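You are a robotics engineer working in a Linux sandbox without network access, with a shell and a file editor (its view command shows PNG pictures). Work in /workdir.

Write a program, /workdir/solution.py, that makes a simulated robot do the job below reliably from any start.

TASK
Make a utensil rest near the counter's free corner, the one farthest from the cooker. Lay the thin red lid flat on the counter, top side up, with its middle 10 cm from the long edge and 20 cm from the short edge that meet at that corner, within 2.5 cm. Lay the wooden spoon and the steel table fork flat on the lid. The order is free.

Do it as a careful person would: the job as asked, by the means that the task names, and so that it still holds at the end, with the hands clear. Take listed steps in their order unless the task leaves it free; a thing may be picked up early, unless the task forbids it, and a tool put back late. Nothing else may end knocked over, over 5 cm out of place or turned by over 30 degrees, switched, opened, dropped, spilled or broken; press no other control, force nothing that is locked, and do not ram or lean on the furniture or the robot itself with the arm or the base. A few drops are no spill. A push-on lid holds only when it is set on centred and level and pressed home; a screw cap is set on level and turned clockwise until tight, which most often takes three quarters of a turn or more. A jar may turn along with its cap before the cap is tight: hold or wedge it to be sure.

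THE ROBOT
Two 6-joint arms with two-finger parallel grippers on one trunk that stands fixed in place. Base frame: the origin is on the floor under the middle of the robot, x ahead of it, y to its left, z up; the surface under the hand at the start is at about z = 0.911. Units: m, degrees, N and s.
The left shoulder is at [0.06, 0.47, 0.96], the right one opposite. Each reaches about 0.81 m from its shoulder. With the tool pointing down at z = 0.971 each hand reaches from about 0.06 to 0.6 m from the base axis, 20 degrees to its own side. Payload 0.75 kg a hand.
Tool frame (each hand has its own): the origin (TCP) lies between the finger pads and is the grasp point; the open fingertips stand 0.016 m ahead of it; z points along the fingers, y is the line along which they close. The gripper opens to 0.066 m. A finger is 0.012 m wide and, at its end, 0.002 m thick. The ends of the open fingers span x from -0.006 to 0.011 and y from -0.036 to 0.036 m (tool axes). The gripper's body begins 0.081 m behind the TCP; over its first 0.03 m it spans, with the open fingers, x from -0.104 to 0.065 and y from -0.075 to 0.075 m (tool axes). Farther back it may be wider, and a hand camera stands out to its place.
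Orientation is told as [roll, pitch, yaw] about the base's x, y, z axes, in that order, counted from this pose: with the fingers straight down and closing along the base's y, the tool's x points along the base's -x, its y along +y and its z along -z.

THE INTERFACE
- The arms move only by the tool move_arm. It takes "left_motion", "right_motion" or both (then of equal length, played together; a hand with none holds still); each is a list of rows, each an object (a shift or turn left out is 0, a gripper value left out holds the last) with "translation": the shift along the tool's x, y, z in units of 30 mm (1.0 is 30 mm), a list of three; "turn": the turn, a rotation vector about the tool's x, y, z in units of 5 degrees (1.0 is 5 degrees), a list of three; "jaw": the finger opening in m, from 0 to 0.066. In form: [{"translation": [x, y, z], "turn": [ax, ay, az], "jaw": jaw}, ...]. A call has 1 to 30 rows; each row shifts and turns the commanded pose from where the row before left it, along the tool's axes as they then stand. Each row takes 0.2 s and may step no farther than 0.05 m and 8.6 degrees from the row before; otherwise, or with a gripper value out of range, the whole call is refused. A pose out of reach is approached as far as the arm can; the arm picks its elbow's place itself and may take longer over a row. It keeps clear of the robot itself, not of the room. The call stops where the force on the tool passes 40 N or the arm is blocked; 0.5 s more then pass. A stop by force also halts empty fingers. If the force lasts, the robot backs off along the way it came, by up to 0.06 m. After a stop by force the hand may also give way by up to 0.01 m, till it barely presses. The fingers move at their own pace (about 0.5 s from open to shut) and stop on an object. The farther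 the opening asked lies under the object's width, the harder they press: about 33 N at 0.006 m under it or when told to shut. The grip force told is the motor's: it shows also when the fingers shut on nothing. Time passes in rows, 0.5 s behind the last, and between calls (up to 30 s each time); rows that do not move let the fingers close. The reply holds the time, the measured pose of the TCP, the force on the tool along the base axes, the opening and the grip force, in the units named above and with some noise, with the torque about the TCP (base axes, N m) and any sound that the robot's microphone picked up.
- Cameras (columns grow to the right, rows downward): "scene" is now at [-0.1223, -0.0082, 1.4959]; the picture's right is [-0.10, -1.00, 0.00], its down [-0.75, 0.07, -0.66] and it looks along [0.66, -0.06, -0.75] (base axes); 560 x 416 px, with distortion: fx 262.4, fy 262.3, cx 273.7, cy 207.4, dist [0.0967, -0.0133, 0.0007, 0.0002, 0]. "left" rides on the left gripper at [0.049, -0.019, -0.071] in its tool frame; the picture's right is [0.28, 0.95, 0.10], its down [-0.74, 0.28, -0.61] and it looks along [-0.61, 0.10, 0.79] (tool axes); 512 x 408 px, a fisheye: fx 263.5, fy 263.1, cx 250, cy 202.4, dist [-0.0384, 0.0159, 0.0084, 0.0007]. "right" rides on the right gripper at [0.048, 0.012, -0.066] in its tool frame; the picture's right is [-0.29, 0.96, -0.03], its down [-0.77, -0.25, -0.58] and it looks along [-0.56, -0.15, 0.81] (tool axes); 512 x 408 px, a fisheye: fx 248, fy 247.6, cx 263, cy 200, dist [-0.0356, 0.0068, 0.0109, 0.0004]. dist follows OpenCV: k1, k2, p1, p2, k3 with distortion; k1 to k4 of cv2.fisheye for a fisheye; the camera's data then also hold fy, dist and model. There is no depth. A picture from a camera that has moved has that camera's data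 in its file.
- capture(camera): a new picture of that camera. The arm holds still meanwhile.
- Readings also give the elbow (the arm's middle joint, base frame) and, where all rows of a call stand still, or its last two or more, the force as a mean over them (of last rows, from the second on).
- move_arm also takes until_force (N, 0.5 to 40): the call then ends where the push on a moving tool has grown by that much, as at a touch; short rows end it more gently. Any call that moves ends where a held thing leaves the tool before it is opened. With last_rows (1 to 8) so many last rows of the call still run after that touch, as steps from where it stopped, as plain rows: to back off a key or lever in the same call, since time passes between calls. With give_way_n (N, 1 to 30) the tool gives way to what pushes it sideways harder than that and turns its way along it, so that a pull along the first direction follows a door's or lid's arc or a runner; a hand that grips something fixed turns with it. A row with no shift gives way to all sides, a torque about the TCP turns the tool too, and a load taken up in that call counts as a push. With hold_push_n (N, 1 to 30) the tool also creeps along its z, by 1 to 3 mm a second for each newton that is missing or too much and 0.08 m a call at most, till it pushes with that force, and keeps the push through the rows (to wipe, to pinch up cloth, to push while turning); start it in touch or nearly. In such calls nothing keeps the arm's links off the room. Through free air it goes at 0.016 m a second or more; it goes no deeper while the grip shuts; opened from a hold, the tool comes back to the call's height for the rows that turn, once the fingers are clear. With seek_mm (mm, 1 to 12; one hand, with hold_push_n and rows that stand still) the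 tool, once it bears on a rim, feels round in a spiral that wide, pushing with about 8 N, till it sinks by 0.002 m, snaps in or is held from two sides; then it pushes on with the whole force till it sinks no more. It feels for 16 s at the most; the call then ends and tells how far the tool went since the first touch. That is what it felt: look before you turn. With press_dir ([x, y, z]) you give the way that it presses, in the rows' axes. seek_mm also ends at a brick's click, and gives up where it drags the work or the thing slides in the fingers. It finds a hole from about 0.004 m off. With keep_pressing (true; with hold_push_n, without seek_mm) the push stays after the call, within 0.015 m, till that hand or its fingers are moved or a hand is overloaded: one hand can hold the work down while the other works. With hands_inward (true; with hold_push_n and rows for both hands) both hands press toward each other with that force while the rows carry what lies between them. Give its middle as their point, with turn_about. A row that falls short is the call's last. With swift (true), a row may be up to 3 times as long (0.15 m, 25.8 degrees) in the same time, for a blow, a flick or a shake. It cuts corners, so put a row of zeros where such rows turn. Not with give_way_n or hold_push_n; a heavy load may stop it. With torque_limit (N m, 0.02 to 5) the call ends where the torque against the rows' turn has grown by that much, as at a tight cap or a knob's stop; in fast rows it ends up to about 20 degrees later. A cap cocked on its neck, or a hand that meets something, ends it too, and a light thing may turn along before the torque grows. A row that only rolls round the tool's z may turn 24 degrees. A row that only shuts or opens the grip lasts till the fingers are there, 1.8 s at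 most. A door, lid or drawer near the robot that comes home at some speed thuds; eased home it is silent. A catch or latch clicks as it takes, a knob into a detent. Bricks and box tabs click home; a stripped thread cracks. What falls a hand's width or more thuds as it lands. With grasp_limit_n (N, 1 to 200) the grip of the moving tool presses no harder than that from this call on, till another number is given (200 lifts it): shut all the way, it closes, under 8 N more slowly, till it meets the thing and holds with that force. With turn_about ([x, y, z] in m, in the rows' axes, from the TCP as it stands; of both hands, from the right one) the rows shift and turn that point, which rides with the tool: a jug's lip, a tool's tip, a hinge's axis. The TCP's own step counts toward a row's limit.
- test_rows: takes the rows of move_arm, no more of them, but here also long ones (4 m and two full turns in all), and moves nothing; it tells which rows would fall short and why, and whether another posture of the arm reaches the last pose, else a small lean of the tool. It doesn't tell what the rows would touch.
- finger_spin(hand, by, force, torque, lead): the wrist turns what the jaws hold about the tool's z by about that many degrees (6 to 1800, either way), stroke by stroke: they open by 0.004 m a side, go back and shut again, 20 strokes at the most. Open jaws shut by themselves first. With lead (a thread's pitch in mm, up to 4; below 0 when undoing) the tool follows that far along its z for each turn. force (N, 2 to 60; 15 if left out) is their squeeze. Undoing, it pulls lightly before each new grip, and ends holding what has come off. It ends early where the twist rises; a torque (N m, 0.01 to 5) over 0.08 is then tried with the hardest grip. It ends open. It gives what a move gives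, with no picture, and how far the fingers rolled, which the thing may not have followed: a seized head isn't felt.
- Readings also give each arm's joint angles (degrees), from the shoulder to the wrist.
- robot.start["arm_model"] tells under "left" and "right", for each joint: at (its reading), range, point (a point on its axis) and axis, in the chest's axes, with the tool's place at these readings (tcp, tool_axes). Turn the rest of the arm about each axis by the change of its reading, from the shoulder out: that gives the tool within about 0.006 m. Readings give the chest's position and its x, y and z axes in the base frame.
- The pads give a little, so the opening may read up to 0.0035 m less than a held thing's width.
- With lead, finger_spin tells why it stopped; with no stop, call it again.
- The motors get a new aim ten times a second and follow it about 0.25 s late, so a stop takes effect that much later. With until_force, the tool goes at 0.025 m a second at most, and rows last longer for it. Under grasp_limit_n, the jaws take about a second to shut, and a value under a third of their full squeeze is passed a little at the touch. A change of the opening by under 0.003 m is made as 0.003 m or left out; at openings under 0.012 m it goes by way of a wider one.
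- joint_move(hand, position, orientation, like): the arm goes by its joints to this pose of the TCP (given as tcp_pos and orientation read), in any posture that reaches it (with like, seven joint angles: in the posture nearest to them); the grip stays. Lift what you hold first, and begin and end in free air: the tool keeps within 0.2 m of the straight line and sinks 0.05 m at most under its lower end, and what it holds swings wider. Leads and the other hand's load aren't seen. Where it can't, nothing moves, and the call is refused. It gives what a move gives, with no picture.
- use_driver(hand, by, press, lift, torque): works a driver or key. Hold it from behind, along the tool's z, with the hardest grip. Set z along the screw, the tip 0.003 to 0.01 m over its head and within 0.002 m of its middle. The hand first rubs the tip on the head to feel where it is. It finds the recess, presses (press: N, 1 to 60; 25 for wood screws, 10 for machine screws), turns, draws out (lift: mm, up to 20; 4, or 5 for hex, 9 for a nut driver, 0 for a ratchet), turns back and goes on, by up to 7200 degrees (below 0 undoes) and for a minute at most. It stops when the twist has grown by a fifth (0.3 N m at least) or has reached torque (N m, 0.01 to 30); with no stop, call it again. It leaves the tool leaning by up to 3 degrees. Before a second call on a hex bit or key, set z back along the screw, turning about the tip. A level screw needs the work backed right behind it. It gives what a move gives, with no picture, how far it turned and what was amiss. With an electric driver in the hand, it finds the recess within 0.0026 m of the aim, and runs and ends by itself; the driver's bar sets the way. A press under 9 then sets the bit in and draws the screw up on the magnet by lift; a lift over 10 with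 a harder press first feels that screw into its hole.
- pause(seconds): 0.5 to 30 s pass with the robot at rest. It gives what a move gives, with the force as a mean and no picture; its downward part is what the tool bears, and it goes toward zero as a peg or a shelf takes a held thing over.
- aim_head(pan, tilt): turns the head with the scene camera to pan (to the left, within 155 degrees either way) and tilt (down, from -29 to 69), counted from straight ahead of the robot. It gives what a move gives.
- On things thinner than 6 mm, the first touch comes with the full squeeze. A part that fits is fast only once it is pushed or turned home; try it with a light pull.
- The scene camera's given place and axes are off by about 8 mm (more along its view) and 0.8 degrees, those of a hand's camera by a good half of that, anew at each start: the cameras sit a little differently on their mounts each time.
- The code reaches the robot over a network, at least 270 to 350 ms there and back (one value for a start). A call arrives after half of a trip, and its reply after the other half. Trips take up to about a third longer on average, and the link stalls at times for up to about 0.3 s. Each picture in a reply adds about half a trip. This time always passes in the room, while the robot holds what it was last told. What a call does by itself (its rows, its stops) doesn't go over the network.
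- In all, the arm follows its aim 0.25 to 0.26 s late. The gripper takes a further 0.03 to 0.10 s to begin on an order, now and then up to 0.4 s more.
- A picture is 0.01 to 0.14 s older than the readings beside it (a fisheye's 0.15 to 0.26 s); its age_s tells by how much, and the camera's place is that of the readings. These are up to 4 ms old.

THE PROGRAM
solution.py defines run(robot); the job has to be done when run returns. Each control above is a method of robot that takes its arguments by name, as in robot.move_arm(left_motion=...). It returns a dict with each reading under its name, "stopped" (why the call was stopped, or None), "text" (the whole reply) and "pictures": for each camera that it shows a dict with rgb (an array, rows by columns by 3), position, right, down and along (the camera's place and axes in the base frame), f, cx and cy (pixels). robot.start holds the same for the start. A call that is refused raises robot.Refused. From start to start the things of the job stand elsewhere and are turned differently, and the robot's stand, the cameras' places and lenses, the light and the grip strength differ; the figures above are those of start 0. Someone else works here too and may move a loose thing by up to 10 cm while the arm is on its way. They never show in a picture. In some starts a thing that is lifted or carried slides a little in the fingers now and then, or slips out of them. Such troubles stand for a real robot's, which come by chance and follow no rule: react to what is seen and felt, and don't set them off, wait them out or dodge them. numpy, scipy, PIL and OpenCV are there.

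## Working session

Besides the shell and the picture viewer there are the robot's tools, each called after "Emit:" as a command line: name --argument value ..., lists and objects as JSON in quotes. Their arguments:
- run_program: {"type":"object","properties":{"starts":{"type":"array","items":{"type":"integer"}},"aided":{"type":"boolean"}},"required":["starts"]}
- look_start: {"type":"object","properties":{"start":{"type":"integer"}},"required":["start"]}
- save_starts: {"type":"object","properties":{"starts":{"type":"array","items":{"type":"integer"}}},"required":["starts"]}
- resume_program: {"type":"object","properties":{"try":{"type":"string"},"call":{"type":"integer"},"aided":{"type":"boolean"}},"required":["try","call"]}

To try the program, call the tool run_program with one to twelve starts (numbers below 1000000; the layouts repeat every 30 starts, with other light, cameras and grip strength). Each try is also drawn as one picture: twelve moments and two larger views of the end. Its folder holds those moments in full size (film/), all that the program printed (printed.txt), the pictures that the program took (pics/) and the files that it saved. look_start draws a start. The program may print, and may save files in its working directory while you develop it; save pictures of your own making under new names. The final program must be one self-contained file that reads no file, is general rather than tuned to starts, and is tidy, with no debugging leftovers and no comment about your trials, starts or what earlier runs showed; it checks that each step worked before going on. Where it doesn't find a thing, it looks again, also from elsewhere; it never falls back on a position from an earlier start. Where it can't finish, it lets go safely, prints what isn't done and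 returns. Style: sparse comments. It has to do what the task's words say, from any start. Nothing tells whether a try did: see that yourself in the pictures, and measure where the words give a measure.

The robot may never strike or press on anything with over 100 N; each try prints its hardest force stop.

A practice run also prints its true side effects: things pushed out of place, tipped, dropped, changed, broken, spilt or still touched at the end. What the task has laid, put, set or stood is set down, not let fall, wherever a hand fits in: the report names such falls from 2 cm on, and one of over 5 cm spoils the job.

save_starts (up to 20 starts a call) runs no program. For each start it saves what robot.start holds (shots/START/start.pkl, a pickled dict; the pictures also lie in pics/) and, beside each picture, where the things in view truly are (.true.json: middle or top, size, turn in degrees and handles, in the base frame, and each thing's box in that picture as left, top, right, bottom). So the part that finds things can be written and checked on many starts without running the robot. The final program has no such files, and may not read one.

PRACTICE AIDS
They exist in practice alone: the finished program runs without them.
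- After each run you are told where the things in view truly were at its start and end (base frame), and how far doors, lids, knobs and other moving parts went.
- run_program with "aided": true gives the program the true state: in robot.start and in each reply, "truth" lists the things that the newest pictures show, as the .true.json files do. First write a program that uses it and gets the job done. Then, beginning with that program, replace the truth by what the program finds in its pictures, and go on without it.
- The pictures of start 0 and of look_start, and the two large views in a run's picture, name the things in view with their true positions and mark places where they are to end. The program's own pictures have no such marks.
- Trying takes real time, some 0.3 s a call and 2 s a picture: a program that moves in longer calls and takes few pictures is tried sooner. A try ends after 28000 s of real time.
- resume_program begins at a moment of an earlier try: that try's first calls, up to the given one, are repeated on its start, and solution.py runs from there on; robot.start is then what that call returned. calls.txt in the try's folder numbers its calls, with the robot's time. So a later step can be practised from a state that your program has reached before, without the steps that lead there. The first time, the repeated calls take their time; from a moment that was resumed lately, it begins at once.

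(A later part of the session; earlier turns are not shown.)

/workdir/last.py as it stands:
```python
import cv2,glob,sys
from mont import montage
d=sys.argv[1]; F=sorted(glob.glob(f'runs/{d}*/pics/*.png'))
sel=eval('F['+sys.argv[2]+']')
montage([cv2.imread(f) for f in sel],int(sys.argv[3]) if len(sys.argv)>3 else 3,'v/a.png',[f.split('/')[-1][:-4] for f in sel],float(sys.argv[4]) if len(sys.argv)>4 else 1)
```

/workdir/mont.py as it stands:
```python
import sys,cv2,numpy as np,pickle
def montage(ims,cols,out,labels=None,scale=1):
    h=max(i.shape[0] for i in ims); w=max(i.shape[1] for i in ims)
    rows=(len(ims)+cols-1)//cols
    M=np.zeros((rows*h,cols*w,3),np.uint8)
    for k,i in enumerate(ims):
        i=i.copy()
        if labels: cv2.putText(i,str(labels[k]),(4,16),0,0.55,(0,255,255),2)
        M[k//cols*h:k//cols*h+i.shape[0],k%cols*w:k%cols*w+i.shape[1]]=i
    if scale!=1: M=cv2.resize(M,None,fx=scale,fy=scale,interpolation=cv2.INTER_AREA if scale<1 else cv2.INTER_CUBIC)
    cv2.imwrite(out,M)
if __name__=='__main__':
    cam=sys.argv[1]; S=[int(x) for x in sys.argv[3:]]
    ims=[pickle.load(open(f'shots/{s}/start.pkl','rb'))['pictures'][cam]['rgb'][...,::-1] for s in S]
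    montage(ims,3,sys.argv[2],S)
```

Emit:
run_program --starts '[24,14]' --aided true

```text
start 24: the program ran to its end; ended at 144 s after 73 calls; force stops 0; side effects: wooden spoon doesn't lie flat; picture: runs/011_start24/film.png
truly, at the start (base frame, m): lid middle [0.41, 0.187, 0.936], turned -100.0 degrees; laminate counter top [0.684, 0.049, 0.917], turned -95.0 degrees; wooden spoon middle [0.453, 0.341, 0.925], turned 161.0 degrees; fork middle [0.69, 0.542, 0.928], turned -23.0 degrees; sponge middle [0.576, -0.624, 0.934]; pepper mill head middle [0.573, -0.172, 1.06], turned to 0.0 degrees (shut 0.0, open 360.0); pepper mill middle [0.573, -0.172, 0.977], turned -123.0 degrees
truly, at the end (base frame, m): lid middle [0.41, 0.187, 0.936], turned -100.0 degrees; laminate counter top [0.684, 0.049, 0.917], turned -95.0 degrees; wooden spoon middle [0.409, 0.153, 0.951], turned 78.0 degrees; fork middle [0.685, 0.528, 0.928], turned -21.0 degrees
truly, parts that move: pepper mill head turns from 0 (shut) to 360 (open) degrees: 0 at the start, 0 to 0 on the way, 0 at the end
.3 -1.1 -0.4] F [21.1, 4.3, 17.7] gap 0.0393
touch resid mm 8.3
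  cal left [-0.   0.2 -0.1  5.1 -1.4 -1.2] [ 0.8 -1.7 -8. ] [-0.2 -0.3 -0.1] z 0.917 pairs 20 n 345 med 0.9 in 0.89
[51] shut t=101 left [0.6743 0.5536 0.943 ] err [4.3 3.2 8.9] [ 0.4 -1.5 -0.2] F [17.0, 4.6, 13.7] gap 0.0
[53] lift t=103 left [0.675  0.552  1.0028] err [ 0.7 -1.6 -5.2] [-0.1  0.3 -0.1] F [-34.3, -7.2, -11.1] gap 0.0
{'name': 'fork', 'centre': [0.685, 0.528, 0.928], 'size': [0.207, 0.027, 0.022], 'yaw': -21.0, 'tilt': 0, 'foot_top_z': [0.917, 0.939], 'handles': [[0.658, 0.539, 0.924]]}
[55] over t=109 left [0.3973 0.2122 0.99  ] err [  3.2   0.3 -15. ] [1.2 0.9 0.3] F [16.7, -7.9, 1.3] gap 0.0
[56] settled t=110 left [0.3928 0.2117 1.    ] err [-1.3 -0.2  0. ] [ 0.1  0.  -0.5] F [16.6, -8.5, 1.7] gap 0.0
{'name': 'fork', 'centre': [0.685, 0.528, 0.928], 'size': [0.207, 0.027, 0.022], 'yaw': -21.0, 'tilt': 0, 'foot_top_z': [0.917, 0.939], 'handles': [[0.658, 0.539, 0.924]]}
[58] down t=113 left [0.394  0.2117 0.9718] err [-0.1 -0.2 -0.1] [ 0.2 -0.7 -0.5] F [2.4, -1.6, 7.3] gap 0.0
[58] settled t=113 left [0.394  0.2117 0.9718] err [-0.1 -0.2  1.9] [ 0.2 -0.7 -0.5] F [2.4, -1.6, 7.3] gap 0.0
{'name': 'fork', 'centre': [0.685, 0.528, 0.928], 'size': [0.207, 0.027, 0.022], 'yaw': -21.0, 'tilt': 0, 'foot_top_z': [0.917, 0.939], 'handles': [[0.658, 0.539, 0.924]]}
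[60] open t=115 left [0.3932 0.2122 0.9707] err [-0.8  0.3 -1.3] [ 0.1 -0.5 -0.5] F [1.1, -0.5, 6.5] gap 0.012
{'name': 'fork', 'centre': [0.685, 0.528, 0.928], 'size': [0.207, 0.027, 0.022], 'yaw': -21.0, 'tilt': 0, 'foot_top_z': [0.917, 0.939], 'handles': [[0.658, 0.539, 0.924]]} {'name': 'lid', 'centre': [0.41, 0.187, 0.936], 'size': [0.17, 0.098, 0.017], 'yaw': -100.0, 'tilt': 0, 'foot_top_z': [0.927, 0.944]}
slack 35.5 [65] look t=123 left [0.3771 0.2134 1.0246] err [-1.8  1.2 -5.4] [ 0.4 -0.2 -0.4] F [-12.1, 10.9, -7.1] gap 0.066
  cal left [-0.   0.2 -0.1  5.1 -1.4 -1.2] [ 0.8 -1.7 -7.7] [-0.2 -0.3 -0. ] z 0.9167 pairs 20 n 345 med 0.9 in 0.89
slack 35.5 [67] look t=127 left [0.3764 0.2134 1.0243] err [-2.5  1.2 -5.7] [ 0.6  0.  -0.6] F [-9.1, 8.7, -4.8] gap 0.066
  cal left [ 0.   0.2 -0.1  5.1 -1.4 -1.2] [ 0.8 -1.7 -7.7] [-0.2 -0.3 -0. ] z 0.9167 pairs 20 n 345 med 0.9 in 0.89
slack 35.5 [69] look t=133 left [0.3771 0.2125 1.0247] err [-1.8  0.3 -5.3] [ 0.5 -0.  -0.1] F [-5.7, 4.7, -1.9] gap 0.066
  cal left [ 0.   0.2 -0.1  5.1 -1.4 -1.2] [ 0.8 -1.7 -7.7] [-0.2 -0.3 -0. ] z 0.9166 pairs 21 n 353 med 0.91 in 0.89

start 14: the program ran to its end; ended at 143 s after 74 calls; force stops 0; side effects: none; picture: runs/011_start14/film.png
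truly, at the start (base frame, m): lid middle [0.378, 0.073, 0.93], turned -91.0 degrees; laminate counter top [0.647, -0.14, 0.911], turned -95.0 degrees; wooden spoon middle [0.513, 0.134, 0.919], turned 93.0 degrees; fork middle [0.655, 0.347, 0.922], turned -3.0 degrees; pepper mill head middle [0.498, -0.258, 1.054], turned to 0.0 degrees (shut 0.0, open 360.0); pepper mill middle [0.498, -0.258, 0.971], turned -84.0 degrees; salt shaker middle [0.588, -0.354, 0.955], turned -127.0 degrees; peeled avocado half middle [0.673, -0.568, 0.931]
truly, at the end (base frame, m): lid middle [0.378, 0.073, 0.93], turned -91.0 degrees; laminate counter top [0.647, -0.14, 0.911], turned -95.0 degrees; wooden spoon middle [0.598, 0.142, 0.919], turned 87.0 degrees; fork middle [0.357, 0.076, 0.948], turned -90.0 degrees
truly, parts that move: pepper mill head turns from 0 (shut) to 360 (open) degrees: 0 at the start, 0 to 0 on the way, 0 at the end
 8. ] [ 0.3  0.5 -0.3] F [-2.1, -0.6, 6.3] gap 0.04
touch resid mm 0.4
  cal left [-0.   0.  -0.8 -0.4  0.3 -1.9] [ 1.  -4.   4.6] [-0.5 -0.5 -0.1] z 0.9155 pairs 11 n 121 med 0.79 in 0.87
[51] shut t=99 left [0.6374 0.3485 0.9331] err [1.3 0.4 8.3] [ 0.2  0.4 -0.1] F [7.0, -1.6, 5.3] gap 0.007
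[53] lift t=102 left [0.6377 0.3487 1.0048] err [0.4 0.2 6.7] [0.4 0.2 0.2] F [-28.8, 6.3, -9.5] gap 0.007
{'name': 'fork', 'centre': [0.656, 0.349, 0.994], 'size': [0.182, 0.023, 0.022], 'yaw': -3.0, 'tilt': 0, 'foot_top_z': [0.983, 1.006], 'handles': [[0.631, 0.351, 0.991]]}
[55] over t=106 left [0.3639 0.0936 0.9859] err [ 5.6  1.2 -9.2] [2.1 1.  0.4] F [13.5, -13.7, 0.6] gap 0.007
[56] settled t=108 left [0.3573 0.0936 0.9899] err [-1.   1.1 -0.2] [ 0.2 -0.2 -0.1] F [14.8, -13.3, 2.2] gap 0.007
{'name': 'fork', 'centre': [0.355, 0.074, 0.979], 'size': [0.182, 0.023, 0.022], 'yaw': -91.0, 'tilt': 0, 'foot_top_z': [0.968, 0.991], 'handles': [[0.356, 0.1, 0.975]]}
[58] down t=110 left [0.3593 0.0941 0.9729] err [ 1.   1.6 10.8] [ 0.3 -0.5 -0.3] F [-0.2, -1.8, 5.2] gap 0.007
[59] settled t=111 left [0.3583 0.0936 0.9616] err [-0.1  1.1  1.5] [ 0.4 -0.   0.2] F [1.2, -2.8, 5.6] gap 0.007
{'name': 'fork', 'centre': [0.356, 0.075, 0.951], 'size': [0.182, 0.023, 0.022], 'yaw': -90.0, 'tilt': 0, 'foot_top_z': [0.94, 0.962], 'handles': [[0.356, 0.1, 0.947]]}
[61] open t=114 left [0.3581 0.0935 0.9615] err [ 0.8  2.3 10.2] [ 0.6 -0.5 -0.2] F [3.3, -3.9, 2.5] gap 0.019
{'name': 'fork', 'centre': [0.357, 0.076, 0.948], 'size': [0.182, 0.023, 0.022], 'yaw': -90.0, 'tilt': 7, 'foot_top_z': [0.934, 0.962], 'handles': [[0.356, 0.101, 0.945]]} {'name': 'lid', 'centre': [0.378, 0.073, 0.93], 'size': [0.17, 0.098, 0.017], 'yaw': -91.0, 'tilt': 0, 'foot_top_z': [0.921, 0.938]}
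slack 31.4 [66] look t=122 left [0.3539 0.1068 1.0358] err [0.9 2.6 5.8] [ 0.7 -0.4 -0.1] F [-11.5, 16.6, -8.2] gap 0.0661
  cal left [-0.   0.1 -0.7 -0.5  0.1 -1.9] [ 1.3 -3.9  4.4] [-0.5 -0.6 -0.1] z 0.9137 pairs 13 n 155 med 0.87 in 0.88
slack 31.3 [68] look t=126 left [0.354  0.1059 1.0348] err [1.  1.7 4.8] [ 0.9 -0.2 -0.4] F [-8.7, 12.7, -7.5] gap 0.0661
  cal left [-0.   0.1 -0.7 -0.5  0.1 -2. ] [ 1.2 -3.9  4.3] [-0.5 -0.6 -0.1] z 0.9139 pairs 15 n 185 med 0.84 in 0.89
slack 31.3 [70] look t=132 left [0.3535 0.1054 1.0351] err [0.5 1.2 5.1] [ 0.7 -0.2  0. ] F [5.0, -6.8, 7.7] gap 0.0661
  cal left [-0.   0.1 -0.7 -0.6  0.1 -2. ] [ 1.2 -3.9  4.4] [-0.5 -0.6 -0.1] z 0.9137 pairs 16 n 194 med 0.84 in 0.88
```

```bash
cd /workdir; cut -c1-230 runs/011_start24/printed.txt; echo; cut -c1-230 runs/011_start14/printed.txt | head -60; python3 last.py 011_start24 '3:' 4 0.75
```

```text
[2] park t=4 left [0.1517 0.7049 1.1361] err [ 0.9  1.8 -3.9] [-1.1 -0.4 -0.1] F [4.9, 10.3, 11.2] gap 0.066
[4] park t=9 right [ 0.1514 -0.7031  1.1407] err [ 0.6 -0.2  0.7] [ 0.1 -0.5  0.4] F [1.6, 1.0, 2.1] gap 0.066
slack 31.4 [8] look t=16 left [0.4817 0.3185 1.04  ] err [-1.4  2.3 -0. ] [0.2 0.3 0.1] F [-17.6, 7.2, -6.8] gap 0.066
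  cal left [0. 0. 0. 0. 0. 0.] [0. 0. 0.] [0. 0. 0.] z 0.911 pairs 0 n 0 med  in 
slack 31.4 [10] look t=20 left [0.4822 0.3172 1.0398] err [-0.9  1.  -0.2] [ 0.4  0.1 -0.1] F [-17.6, 7.2, -7.7] gap 0.066
  cal left [-0.  -0.1 -0.3  5.2 -0.9  0. ] [ 0.8 -1.5  0.4] [-0.3 -0.3  0. ] z 0.9119 pairs 1 n 49 med 0.45 in 0.98
slack 32.1 [12] look t=26 left [0.5898 0.3275 1.0386] err [-1.6 -0.2 -1.4] [0.1 0.5 0.1] F [-12.9, 2.7, -2.2] gap 0.066
  cal left [ 0.   0.3 -0.7  5.7 -1.  -0.7] [ 2.1 -2.1 -1.9] [-0.3 -0.3 -0. ] z 0.9105 pairs 3 n 78 med 0.5 in 0.99
{'name': 'lid', 'centre': [0.41, 0.187, 0.936], 'size': [0.17, 0.098, 0.017], 'yaw': -100.0, 'tilt': 0, 'foot_top_z': [0.927, 0.944]}
{'name': 'laminate counter', 'top': [0.684, 0.049, 0.917], 'size': [1.56, 0.74], 'yaw': -95.0}
{'name': 'wooden spoon', 'centre': [0.453, 0.341, 0.925], 'size': [0.299, 0.048, 0.016], 'yaw': 161.0, 'tilt': 0, 'foot_top_z': [0.917, 0.933], 'handles': [[0.509, 0.321, 0.924]]}
{'name': 'fork', 'centre': [0.69, 0.542, 0.928], 'size': [0.207, 0.027, 0.022], 'yaw': -23.0, 'tilt': 0, 'foot_top_z': [0.917, 0.939], 'handles': [[0.663, 0.554, 0.924]]}
{'name': 'sponge', 'centre': [0.576, -0.624, 0.934], 'corners': [[0.617, -0.66, 0.92], [0.594, -0.573, 0.92], [0.536, -0.589, 0.934], [0.559, -0.675, 0.946]], 'top_z': 0.949}
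{'name': 'pepper mill head', 'centre': [0.573, -0.172, 1.06], 'handles': [[0.573, -0.172, 1.06]], 'moves': 'turns', 'axis': [0.0, 0.0, -1.0], 'pivot': [0.573, -0.172, 1.057], 'now': 0.0, 'shut_open': [0.0, 360.0]}
{'name': 'pepper mill', 'centre': [0.573, -0.172, 0.977], 'size': [0.056, 0.056, 0.119], 'yaw': -123.0, 'tilt': 0, 'foot_top_z': [0.917, 1.036]}
{'name': 'potato masher', 'centre': [0.652, 0.018, 0.947], 'size': [0.257, 0.09, 0.06], 'yaw': 140.0, 'tilt': 0, 'foot_top_z': [0.917, 0.977], 'handles': [[0.706, -0.027, 0.933]]}
{'name': 'plastic board', 'centre': [0.882, 0.29, 0.923], 'size': [0.38, 0.26, 0.011], 'yaw': -79.0, 'tilt': 0, 'foot_top_z': [0.917, 0.928]}
{'name': 'lemon half', 'centre': [0.975, 0.174, 0.944], 'corners': [[1.008, 0.168, 0.948], [0.988, 0.197, 0.953], [0.948, 0.189, 0.95], [0.963, 0.152, 0.953]], 'top_z': 0.954}
{'name': 'lemon', 'centre': [0.924, 0.389, 0.959], 'size': [0.089, 0.062, 0.061], 'yaw': -49.0, 'tilt': 0, 'foot_top_z': [0.928, 0.989]}
wooden spoon 0 3.141592653589793 3.141592653589793
slack 27.8 [14] look t=31 left [0.3888 0.3632 0.9836] err [ 2.3  0.1 -6.4] [ 0.6  0.9 -0.2] F [15.6, -4.5, 1.8] gap 0.066
  cal left [-0.   0.3  0.2  5.3 -1.7 -1.3] [ 1.1 -1.7 -7. ] [-0.3 -0.3 -0. ] z 0.9138 pairs 6 n 110 med 0.54 in 0.95
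slack 28.7 [16] look t=35 left [0.3854 0.3641 0.9805] err [-1.2  1.  -9.5] [ 0.7  1.3 -0.3] F [3.5, -0.4, -7.6] gap 0.066
  cal left [-0.   0.3  0.   5.2 -1.5 -1.3] [ 1.2 -1.6 -6.8] [-0.2 -0.3 -0. ] z 0.9152 pairs 9 n 160 med 0.76 in 0.93
slack 28.5 [18] look t=41 left [0.3863 0.3637 0.983 ] err [-0.3  0.7 -7. ] [0.6 1.1 0.2] F [4.6, -1.1, -2.1] gap 0.066
  cal left [ 0.   0.2  0.1  5.2 -1.6 -1.3] [ 1.1 -1.7 -6.7] [-0.2 -0.3 -0. ] z 0.9148 pairs 11 n 210 med 0.7 in 0.93
slack 45.1 [21] look t=47 left [0.4354 0.3461 0.9761] err [ 1.3 -1.4  4.6] [-0.1 -0.5 -0.4] F [2.9, -1.3, 6.6] gap 0.066
  cal left [-0.   0.5 -0.5  5.2 -1.2 -1.3] [ 0.6 -1.6 -6.8] [-0.2 -0.3 -0. ] z 0.9178 pairs 14 n 259 med 0.74 in 0.92
[22] low t=49 left [0.4366 0.3465 0.9348] err [ 2.5 -1.   5.3] [ 0.1 -0.8 -0.3] F [2.1, -1.1, 6.9] gap 0.0399
[23] touch t=52 left [0.4364 0.3469 0.9335] err [ 2.3 -0.5  8.1] [ 0.  -0.7 -0.4] F [6.1, -2.0, 14.6] gap 0.0399
touch resid mm -0.5
  cal left [-0.   0.4 -0.5  5.2 -1.3 -1.3] [ 0.6 -1.6 -6.7] [-0.2 -0.3 -0. ] z 0.9174 pairs 14 n 260 med 0.75 in 0.93
[25] shut t=54 left [0.4353 0.3441 0.9333] err [ 1.4 -3.4  8.2] [-0.3 -0.7 -0. ] F [2.2, -2.9, 12.1] gap 0.0099
[27] lift t=57 left [0.4348 0.3448 0.9851] err [ -0.5   0.7 -13.2] [1.  1.8 0. ] F [-0.4, 0.5, -9.6] gap 0.0096
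{'name': 'wooden spoon', 'centre': [0.446, 0.323, 0.976], 'size': [0.299, 0.048, 0.016], 'yaw': 160.0, 'tilt': 10, 'foot_top_z': [0.959, 0.993], 'handles': [[0.501, 0.302, 0.972]]}
[29] over t=61 left [0.4285 0.1913 0.995 ] err [-0.1  2.5 -0.3] [0.5 0.  0.5] F [-17.5, 13.6, -8.0] gap 0.0096
[30] settled t=63 left [0.4287 0.1885 0.9927] err [ 0.1 -0.3  2.3] [ 0.3  0.1 -0.2] F [-7.6, 6.3, -1.0] gap 0.0096
{'name': 'wooden spoon', 'centre': [0.41, 0.152, 0.983], 'size': [0.299, 0.048, 0.016], 'yaw': 78.0, 'tilt': 9, 'foot_top_z': [0.97, 0.996], 'handles': [[0.397, 0.094, 0.981]]}
[32] down t=65 left [0.4297 0.1879 0.9678] err [ 1.1 -0.9  5.5] [ 0.1 -0.6 -0.2] F [2.7, -1.0, 6.3] gap 0.0096
[33] settled t=66 left [0.4285 0.1886 0.9621] err [-0.1 -0.2  1.8] [ 0.4  0.2 -0. ] F [3.6, -3.5, 6.5] gap 0.0096
{'name': 'wooden spoon', 'centre': [0.409, 0.153, 0.953], 'size': [0.299, 0.048, 0.016], 'yaw': 78.0, 'tilt': 9, 'foot_top_z': [0.94, 0.966], 'handles': [[0.397, 0.095, 0.951]]}
[35] open t=69 left [0.4286 0.1887 0.962 ] err [ 1.1 -1.1  5.1] [ 0.3 -0.4 -0.3] F [3.3, -2.4, 7.6] gap 0.0216
{'name': 'wooden spoon', 'centre': [0.409, 0.153, 0.951], 'size': [0.299, 0.048, 0.016], 'yaw': 78.0, 'tilt': 14, 'foot_top_z': [0.937, 0.965], 'handles': [[0.397, 0.095, 0.95]]} {'name': 'lid', 'centre': [0.41, 0.187, 0.936], 'si
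fork -25 0 0
slack 45.6 [40] look t=78 left [0.5585 0.5337 0.9804] err [ 2.6 -1.7 -9.6] [-0.2  1.3 -0.3] F [14.6, 1.7, 3.6] gap 0.0654
  cal left [-0.   0.4 -0.5  5.2 -1.3 -1.3] [ 0.6 -1.6 -6.7] [-0.2 -0.3 -0. ] z 0.9172 pairs 14 n 260 med 0.75 in 0.93
slack 45.6 [42] look t=82 left [0.5576 0.5342 0.9797] err [  1.7  -1.3 -10.3] [-0.2  1.5 -0.3] F [1.4, 0.3, -5.1] gap 0.0654
  cal left [ 0.   0.4 -0.1  5.2 -1.5 -1.3] [ 0.8 -1.7 -6.8] [-0.2 -0.3 -0. ] z 0.915 pairs 16 n 287 med 0.77 in 0.92
slack 45.6 [44] look t=88 left [0.5564 0.5342 0.9779] err [  0.5  -1.3 -12.1] [-0.3  1.7  0.2] F [6.7, 1.5, -2.5] gap 0.0654
  cal left [ 0.   0.2  0.   5.1 -1.5 -1.2] [ 0.8 -1.8 -7.1] [-0.2 -0.3 -0. ] z 0.9153 pairs 19 n 330 med 0.9 in 0.9
slack 16.6 [47] look t=93 left [0.6709 0.549  0.9835] err [ 0.9 -1.5  4. ] [ 0.1  0.1 -0.4] F [8.6, 2.3, 7.5] gap 0.0654
  cal left [ 0.   0.2 -0.1  5.1 -1.4 -1.2] [ 0.8 -1.7 -7.6] [-0.2 -0.3 -0. ] z 0.9166 pairs 20 n 344 med 0.89 in 0.89
[48] low t=96 left [0.6709 0.5499 0.9437] err [ 0.9 -0.6  6.3] [ 0.2 -0.  -0.3] F [6.8, 1.5, 7.3] gap 0.0396
[49] touch t=98 left [0.6735 0.5499 0.9421] err [ 3.6 -0.6  8. ] [ 0.3 -1.1 -0.4] F [21.1, 4.3, 17.7] gap 0.0393
touch resid mm 8.3
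  cal left [-0.   0.2 -0.1  5.1 -1.4 -1.2] [ 0.8 -1.7 -8. ] [-0.2 -0.3 -0.1] z 0.917 pairs 20 n 345 med 0.9 in 0.89
[51] shut t=101 left [0.6743 0.5536 0.943 ] err [4.3 3.2 8.9] [ 0.4 -1.5 -0.2] F [17.0, 4.6, 13.7] gap 0.0
[53] lift t=103 left [0.675  0.552  1.0028] err [ 0.7 -1.6 -5.2] [-0.1  0.3 -0.1] F [-34.3, -7.2, -11.1] gap 0.0
{'name': 'fork', 'centre': [0.685, 0.528, 0.928], 'size': [0.207, 0.027, 0.022], 'yaw': -21.0, 'tilt': 0, 'foot_top_z': [0.917, 0.939], 'handles': [[0.658, 0.539, 0.924]]}
[55] over t=109 left [0.3973 0.2122 0.99  ] err [  3.2   0.3 -15. ] [1.2 0.9 0.3] F [16.7, -7.9, 1.3] gap 0.0
[56] settled t=110 left [0.3928 0.2117 1.    ] err [-1.3 -0.2  0. ] [ 0.1  0.  -0.5] F [16.6, -8.5, 1.7] gap 0.0
{'name': 'fork', 'centre': [0.685, 0.528, 0.928], 'size': [0.207, 0.027, 0.022], 'yaw': -21.0, 'tilt': 0, 'foot_top_z': [0.917, 0.939], 'handles': [[0.658, 0.539, 0.924]]}
[58] down t=113 left [0.394  0.2117 0.9718] err [-0.1 -0.2 -0.1] [ 0.2 -0.7 -0.5] F [2.4, -1.6, 7.3] gap 0.0
[58] settled t=113 left [0.394  0.2117 0.9718] err [-0.1 -0.2  1.9] [ 0.2 -0.7 -0.5] F [2.4, -1.6, 7.3] gap 0.0
{'name': 'fork', 'centre': [0.685, 0.528, 0.928], 'size': [0.207, 0.027, 0.022], 'yaw': -21.0, 'tilt': 0, 'foot_top_z': [0.917, 0.939], 'handles': [[0.658, 0.539, 0.924]]}
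[60] open t=115 left [0.3932 0.2122 0.9707] err [-0.8  0.3 -1.3] [ 0.1 -0.5 -0.5] F [1.1, -0.5, 6.5] gap 0.012
{'name': 'fork', 'centre': [0.685, 0.528, 0.928], 'size': [0.207, 0.027, 0.022], 'yaw': -21.0, 'tilt': 0, 'foot_top_z': [0.917, 0.939], 'handles': [[0.658, 0.539, 0.924]]} {'name': 'lid', 'centre': [0.41, 0.187, 0.936], 'size': [0
slack 35.5 [65] look t=123 left [0.3771 0.2134 1.0246] err [-1.8  1.2 -5.4] [ 0.4 -0.2 -0.4] F [-12.1, 10.9, -7.1] gap 0.066
  cal left [-0.   0.2 -0.1  5.1 -1.4 -1.2] [ 0.8 -1.7 -7.7] [-0.2 -0.3 -0. ] z 0.9167 pairs 20 n 345 med 0.9 in 0.89
slack 35.5 [67] look t=127 left [0.3764 0.2134 1.0243] err [-2.5  1.2 -5.7] [ 0.6  0.  -0.6] F [-9.1, 8.7, -4.8] gap 0.066
  cal left [ 0.   0.2 -0.1  5.1 -1.4 -1.2] [ 0.8 -1.7 -7.7] [-0.2 -0.3 -0. ] z 0.9167 pairs 20 n 345 med 0.9 in 0.89
slack 35.5 [69] look t=133 left [0.3771 0.2125 1.0247] err [-1.8  0.3 -5.3] [ 0.5 -0.  -0.1] F [-5.7, 4.7, -1.9] gap 0.066
  cal left [ 0.   0.2 -0.1  5.1 -1.4 -1.2] [ 0.8 -1.7 -7.7] [-0.2 -0.3 -0. ] z 0.9166 pairs 21 n 353 med 0.91 in 0.89

[2] park t=4 left [0.1508 0.7033 1.136 ] err [ 0.3  0.4 -4. ] [-0.8 -0.4 -0.5] F [1.9, 2.2, 0.5] gap 0.0661
[4] park t=9 right [ 0.1499 -0.7003  1.1372] err [-0.6  2.8 -2.8] [ 0.5 -0.4  0.3] F [-2.6, 10.1, -9.1] gap 0.0661
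slack 31.4 [8] look t=16 left [0.4814 0.3182 1.0384] err [-1.4  2.2 -1.6] [0.4 0.3 0.2] F [-15.2, 7.1, -5.5] gap 0.0661
  cal left [0. 0. 0. 0. 0. 0.] [0. 0. 0.] [0. 0. 0.] z 0.911 pairs 0 n 0 med  in 
slack 31.4 [10] look t=20 left [0.4825 0.3167 1.0393] err [-0.3  0.7 -0.7] [ 0.5  0.1 -0.3] F [-14.3, 5.2, -6.1] gap 0.0661
  cal left [-0.   0.1 -0.1 -0.1 -1.   0.1] [ 1.1 -2.7  0.6] [-0.1 -0.4  0. ] z 0.9125 pairs 1 n 26 med 0.48 in 1.0
slack 32.1 [12] look t=26 left [0.5886 0.327  1.0395] err [-2.6 -0.5 -0.5] [0.4 0.4 0.1] F [-18.1, 4.0, -5.3] gap 0.0661
  cal left [-0.  -0.3  0.6 -0.4 -0.7 -1.7] [ 0.3 -3.   3. ] [-0.3 -0.5 -0.1] z 0.9138 pairs 3 n 39 med 0.51 in 1.0
{'name': 'lid', 'centre': [0.378, 0.073, 0.93], 'size': [0.17, 0.098, 0.017], 'yaw': -91.0, 'tilt': 0, 'foot_top_z': [0.921, 0.938]}
{'name': 'laminate counter', 'top': [0.647, -0.14, 0.911], 'size': [1.56, 0.74], 'yaw': -95.0}
{'name': 'wooden spoon', 'centre': [0.513, 0.134, 0.919], 'size': [0.299, 0.048, 0.016], 'yaw': 93.0, 'tilt': 0, 'foot_top_z': [0.911, 0.927], 'handles': [[0.515, 0.075, 0.918]]}
{'name': 'fork', 'centre': [0.655, 0.347, 0.922], 'size': [0.182, 0.023, 0.022], 'yaw': -3.0, 'tilt': 0, 'foot_top_z': [0.911, 0.933], 'handles': [[0.629, 0.348, 0.919]]}
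{'name': 'pepper mill head', 'centre': [0.498, -0.258, 1.054], 'handles': [[0.498, -0.258, 1.054]], 'moves': 'turns', 'axis': [0.0, 0.0, -1.0], 'pivot': [0.498, -0.258, 1.051], 'now': 0.0, 'shut_open': [0.0, 360.0]}
{'name': 'pepper mill', 'centre': [0.498, -0.258, 0.971], 'size': [0.056, 0.056, 0.119], 'yaw': -84.0, 'tilt': 0, 'foot_top_z': [0.911, 1.03]}
{'name': 'salt shaker', 'centre': [0.588, -0.354, 0.955], 'size': [0.042, 0.042, 0.088], 'yaw': -127.0, 'tilt': 0, 'foot_top_z': [0.911, 0.999]}
{'name': 'peeled avocado half', 'centre': [0.673, -0.568, 0.931], 'corners': [[0.678, -0.608, 0.929], [0.692, -0.541, 0.926], [0.655, -0.538, 0.926], [0.662, -0.607, 0.926]], 'top_z': 0.949}
{'name': 'serving bowl', 'centre': [0.891, 0.453, 0.958], 'size': [0.242, 0.238, 0.093], 'yaw': -81.0, 'tilt': 0, 'foot_top_z': [0.911, 1.004]}
{'name': 'lemon', 'centre': [0.948, 0.173, 0.951], 'size': [0.084, 0.058, 0.057], 'yaw': -60.0, 'tilt': 0, 'foot_top_z': [0.922, 0.979]}
{'name': 'plastic board', 'centre': [0.888, 0.084, 0.917], 'size': [0.38, 0.26, 0.011], 'yaw': -90.0, 'tilt': 0, 'foot_top_z': [0.911, 0.922]}
wooden spoon 0 3.141592653589793 3.141592653589793
slack 45.0 [14] look t=30 left [0.4725 0.1834 0.973 ] err [  2.8  -0.1 -17. ] [ 1.5  1.3 -0.1] F [17.9, -11.1, -0.2] gap 0.0661
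  cal left [-0.  -0.3  0.6 -0.4 -0.7 -1.7] [ 0.3 -3.   3. ] [-0.3 -0.5 -0.1] z 0.9138 pairs 3 n 39 med 0.51 in 1.0
slack 45.0 [16] look t=34 left [0.4705 0.1838 0.9716] err [  0.8   0.3 -18.4] [ 1.7  1.4 -0.3] F [11.2, -6.9, -1.9] gap 0.0661
  cal left [-0.  -0.2  0.5 -0.4 -0.7 -1.8] [ 0.5 -3.7  3.1] [-0.5 -0.5 -0.1] z 0.9132 pairs 4 n 50 med 0.56 in 0.98
slack 45.1 [18] look t=40 left [0.4705 0.1842 0.9725] err [  0.8   0.7 -17.5] [1.7 1.6 0.1] F [7.2, -5.2, -1.5] gap 0.0661
  cal left [-0.  -0.3  0.5 -0.3 -0.8 -1.8] [ 0.5 -3.7  3.1] [-0.5 -0.5 -0.1] z 0.9138 pairs 5 n 59 med 0.65 in 0.88
slack 7.2 [21] look t=45 left [0.5144 0.1535 0.9747] err [ 2.5 -0.5 -0.1] [ 0.7 -0.1 -0.2] F [6.7, -4.3, 5.3] gap 0.0661
  cal left [-0.  -0.1 -0.8 -0.5  0.2 -1.8] [ 0.7 -3.7  4.7] [-0.5 -0.5 -0.1] z 0.9159 pairs 7 n 79 med 0.76 in 0.89
[22] low t=48 left [0.5123 0.1538 0.9321] err [ 0.3 -0.2 -0.7] [0.7 0.2 0.1] F [15.8, -11.2, 15.3] gap 0.0389
[23] touch t=51 left [0.5126 0.1541 0.9323] err [0.6 0.2 8. ] [ 0.5 -0.   0.1] F [-5.6, 4.1, 3.5] gap 0.0403
touch resid mm 0.3
  cal left [-0.  -0.2 -0.9 -0.6  0.4 -1.8] [ 0.7 -3.6  4.3] [-0.5 -0.5 -0.1] z 0.9182 pairs 7 n 80 med 0.75 in 0.89
[25] shut t=53 left [0.5119 0.1542 0.9344] err [0.  0.2 8.1] [ 0.5  0.  -0. ] F [-15.9, 10.0, -1.3] gap 0.0
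[27] lift t=56 left [0.5132 0.1535 1.0059] err [ 1.4 -0.6  6.5] [ 0.5 -0.1 -0.1] F [-9.5, 6.7, -2.2] gap 0.0
{'name': 'wooden spoon', 'centre': [0.598, 0.142, 0.919], 'size': [0.299, 0.048, 0.016], 'yaw': 87.0, 'tilt': 0, 'foot_top_z': [0.911, 0.927], 'handles': [[0.594, 0.083, 0.918]]}
[29] over t=58 left [0.3992 0.0772 0.9835] err [  3.2  -0.5 -12.9] [ 2.3  1.3 -0. ] F [19.1, -22.9, 5.4] gap 0.0
[30] settled t=59 left [0.3965 0.0779 0.9911] err [ 0.4  0.2 -0.3] [ 0.1 -0.  -0.1] F [18.4, -21.6, 4.6] gap 0.0
{'name': 'wooden spoon', 'centre': [0.598, 0.142, 0.919], 'size': [0.299, 0.048, 0.016], 'yaw': 87.0, 'tilt': 0, 'foot_top_z': [0.911, 0.927], 'handles': [[0.594, 0.083, 0.918]]}
[32] down t=62 left [0.397  0.0783 0.9736] err [ 0.9  0.6 10.2] [ 0.3 -0.4 -0. ] F [2.2, -2.3, 5.8] gap 0.0
[33] settled t=63 left [0.3966 0.0781 0.9638] err [0.5 0.4 2.4] [ 0.2 -0.3 -0. ] F [1.6, -2.5, 5.6] gap 0.0
{'name': 'wooden spoon', 'centre': [0.598, 0.142, 0.919], 'size': [0.299, 0.048, 0.016], 'yaw': 87.0, 'tilt': 0, 'foot_top_z': [0.911, 0.927], 'handles': [[0.594, 0.083, 0.918]]}
[35] open t=66 left [0.396  0.078  0.9629] err [1.  0.7 9.6] [ 0.5 -0.7 -0.1] F [6.2, -8.3, 3.6] gap 0.012
{'name': 'wooden spoon', 'centre': [0.598, 0.142, 0.919], 'size': [0.299, 0.048, 0.016], 'yaw': 87.0, 'tilt': 0, 'foot_top_z': [0.911, 0.927], 'handles': [[0.594, 0.083, 0.918]]} {'name': 'lid', 'centre': [0.378, 0.073, 0.93], 'si
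fork -15 0 0
slack 45.6 [40] look t=75 left [0.5513 0.3663 0.9829] err [ 2.2 -0.1 -7.1] [ 0.7  1.9 -0.4] F [21.2, -5.3, 2.4] gap 0.0661
  cal left [-0.  -0.1 -0.8 -0.5  0.3 -1.8] [ 0.8 -3.7  4.6] [-0.5 -0.5 -0.1] z 0.9161 pairs 8 n 86 med 0.79 in 0.87
slack 45.6 [42] look t=79 left [0.55   0.3664 0.982 ] err [ 1.  0. -8.] [ 0.8  2.1 -0.1] F [8.6, -2.0, -2.9] gap 0.0661
  cal left [-0.   0.  -0.8 -0.4  0.3 -1.9] [ 1.  -3.8  4.6] [-0.5 -0.5 -0.1] z 0.9153 pairs 10 n 113 med 0.74 in 0.88
slack 45.6 [44] look t=85 left [0.5507 0.3664 0.9817] err [ 1.6  0.  -8.3] [0.8 2.  0.3] F [20.7, -4.1, 1.9] gap 0.0661
  cal left [-0.   0.1 -0.8 -0.4  0.2 -1.9] [ 1.  -3.9  4.7] [-0.5 -0.6 -0.1] z 0.9146 pairs 11 n 120 med 0.75 in 0.87
slack 17.6 [47] look t=91 left [0.6371 0.3485 0.985 ] err [1.3 0.5 4.7] [ 0.3  0.5 -0.2] F [11.5, -2.5, 6.9] gap 0.0661
  cal left [-0.   0.1 -0.8 -0.4  0.2 -1.9] [ 1.  -4.   4.7] [-0.5 -0.6 -0.1] z 0.9146 pairs 11 n 120 med 0.76 in 0.87
[48] low t=94 left [0.6367 0.3482 0.9408] err [0.8 0.2 2.6] [ 0.4  0.9 -0.4] F [12.6, -2.8, 5.2] gap 0.04
[49] touch t=97 left [0.6371 0.348  0.932 ] err [1.1 0.  8. ] [ 0.3  0.5 -0.3] F [-2.1, -0.6, 6.3] gap 0.04
touch resid mm 0.4
  cal left [-0.   0.  -0.8 -0.4  0.3 -1.9] [ 1.  -4.   4.6] [-0.5 -0.5 -0.1] z 0.9155 pairs 11 n 121 med 0.79 in 0.87
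[51] shut t=99 left [0.6374 0.3485 0.9331] err [1.3 0.4 8.3] [ 0.2  0.4 -0.1] F [7.0, -1.6, 5.3] gap 0.007
[53] lift t=102 left [0.6377 0.3487 1.0048] err [0.4 0.2 6.7] [0.4 0.2 0.2] F [-28.8, 6.3, -9.5] gap 0.007
{'name': 'fork', 'centre': [0.656, 0.349, 0.994], 'size': [0.182, 0.023, 0.022], 'yaw': -3.0, 'tilt': 0, 'foot_top_z': [0.983, 1.006], 'handles': [[0.631, 0.351, 0.991]]}
[55] over t=106 left [0.3639 0.0936 0.9859] err [ 5.6  1.2 -9.2] [2.1 1.  0.4] F [13.5, -13.7, 0.6] gap 0.007
```

View /workdir/v/a.png

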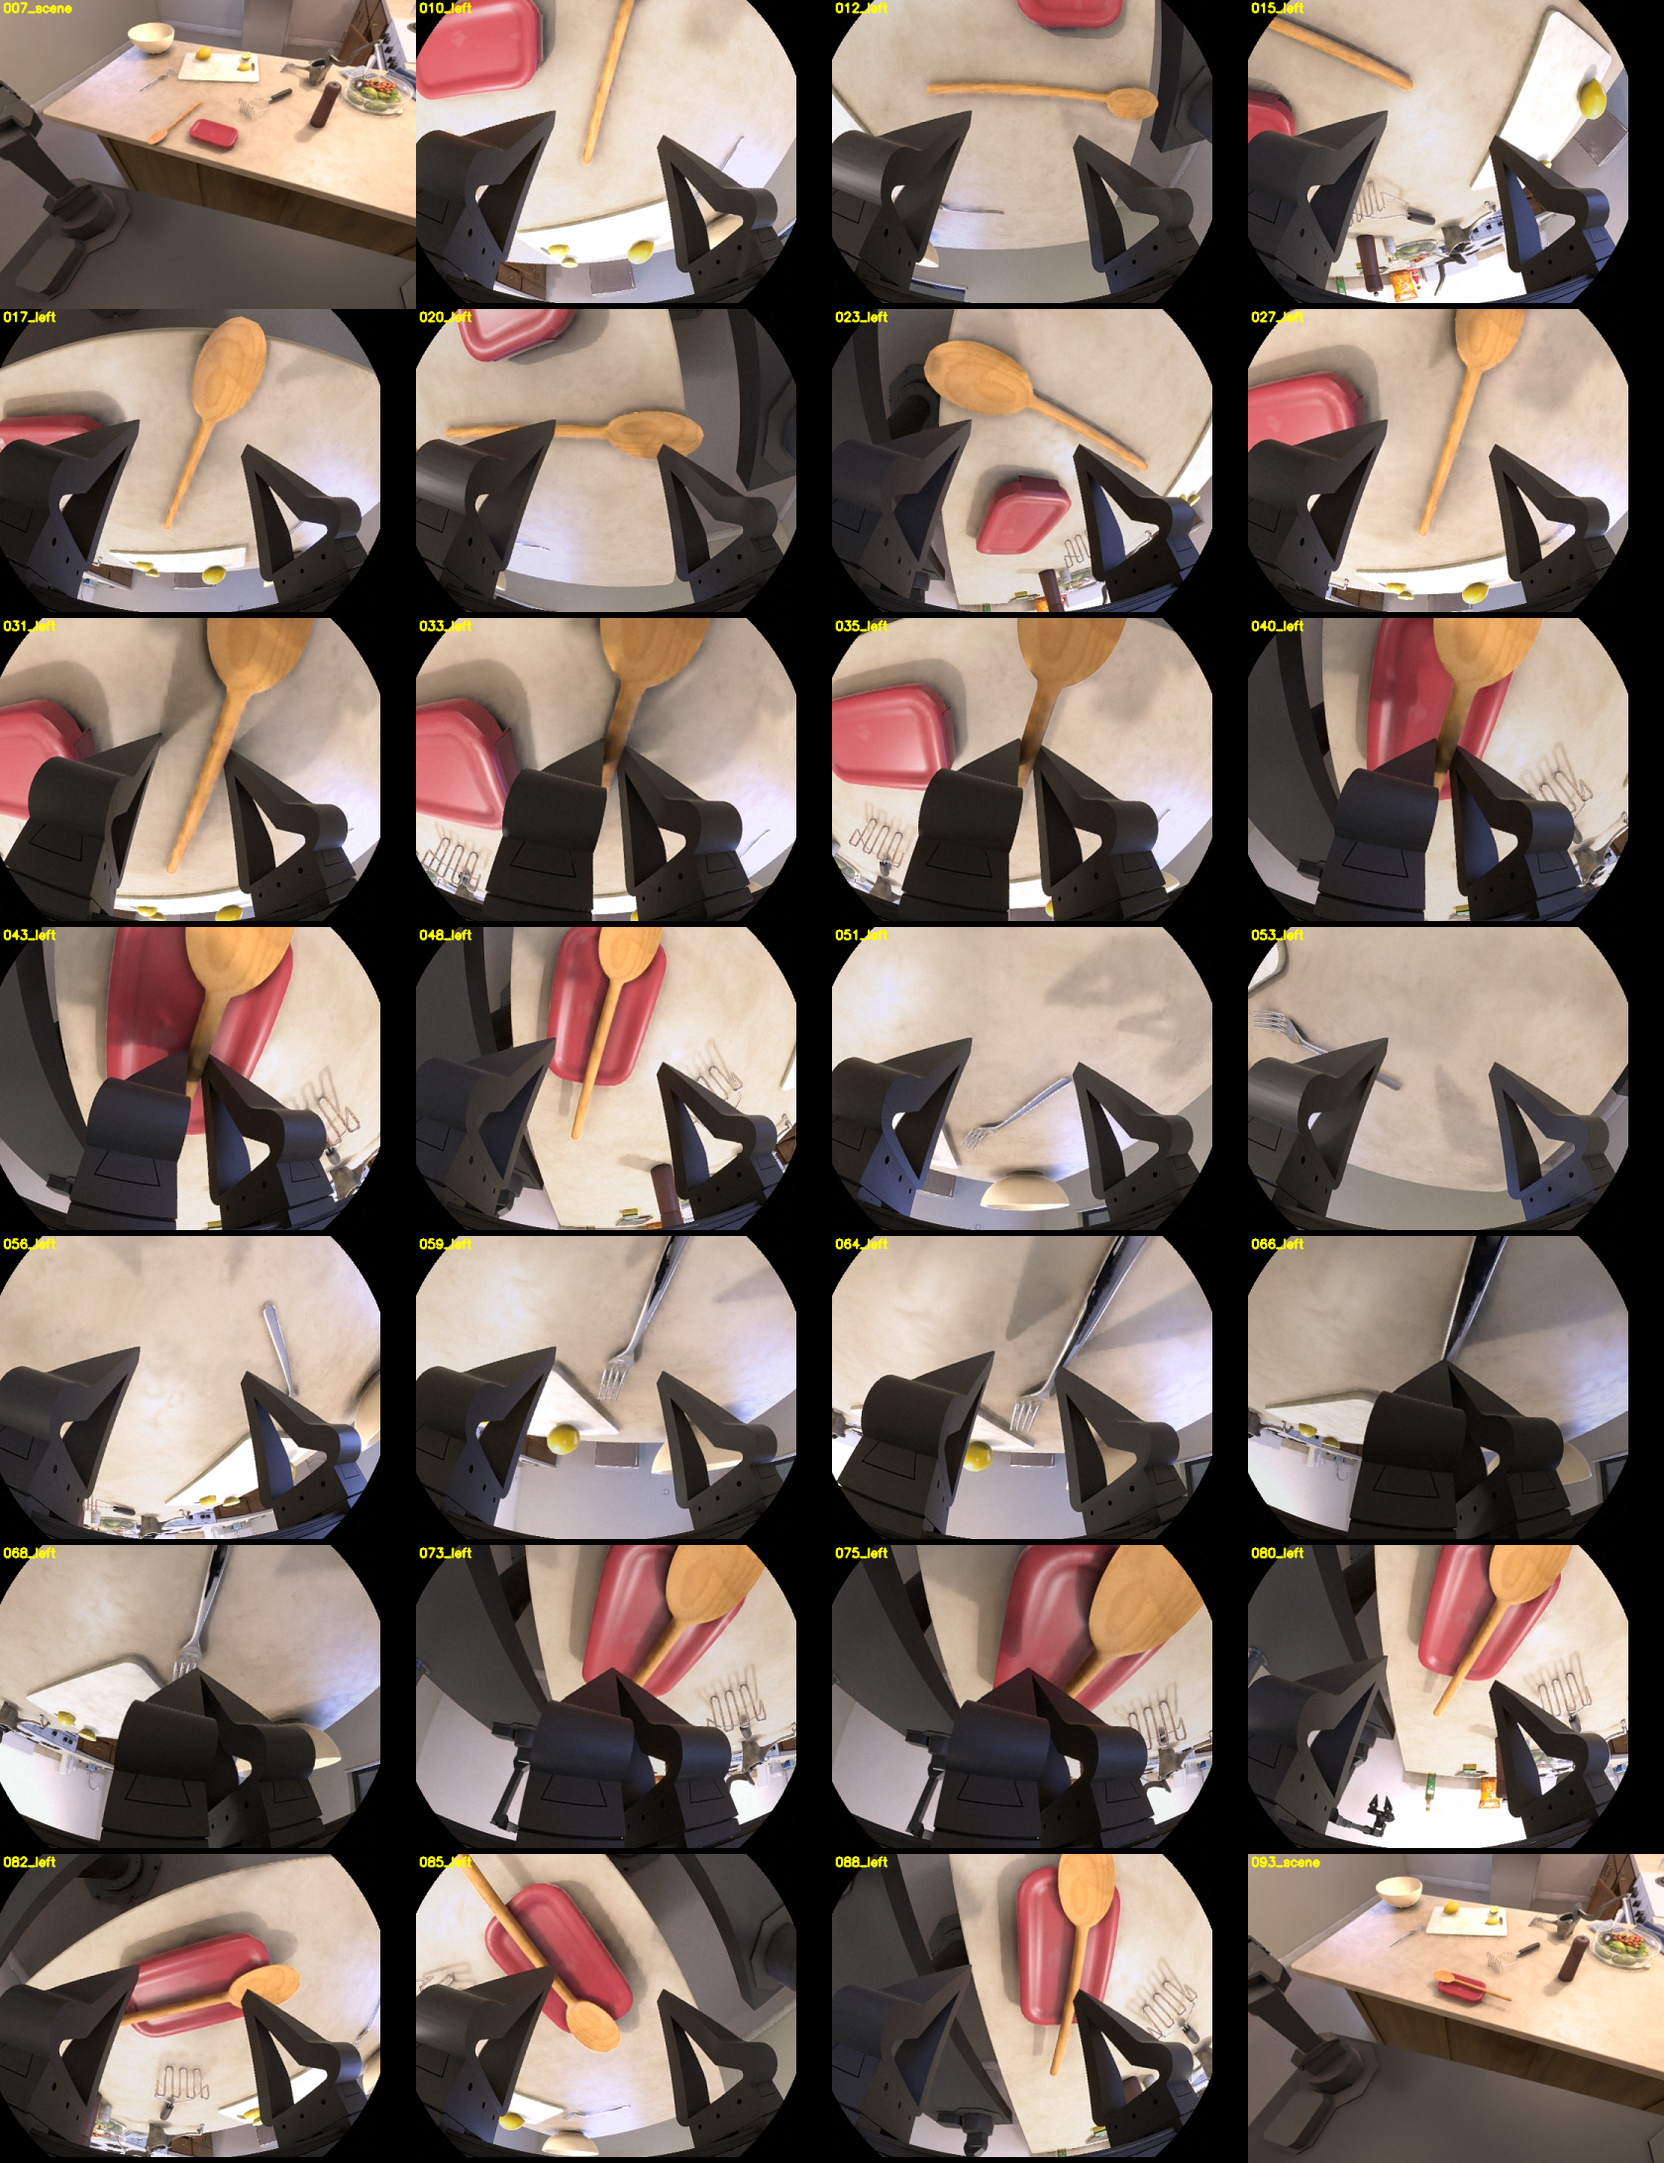

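```bash
cd /workdir; python3 last.py 011_start14 '16:' 4 0.95
```

```text
(no output)
```

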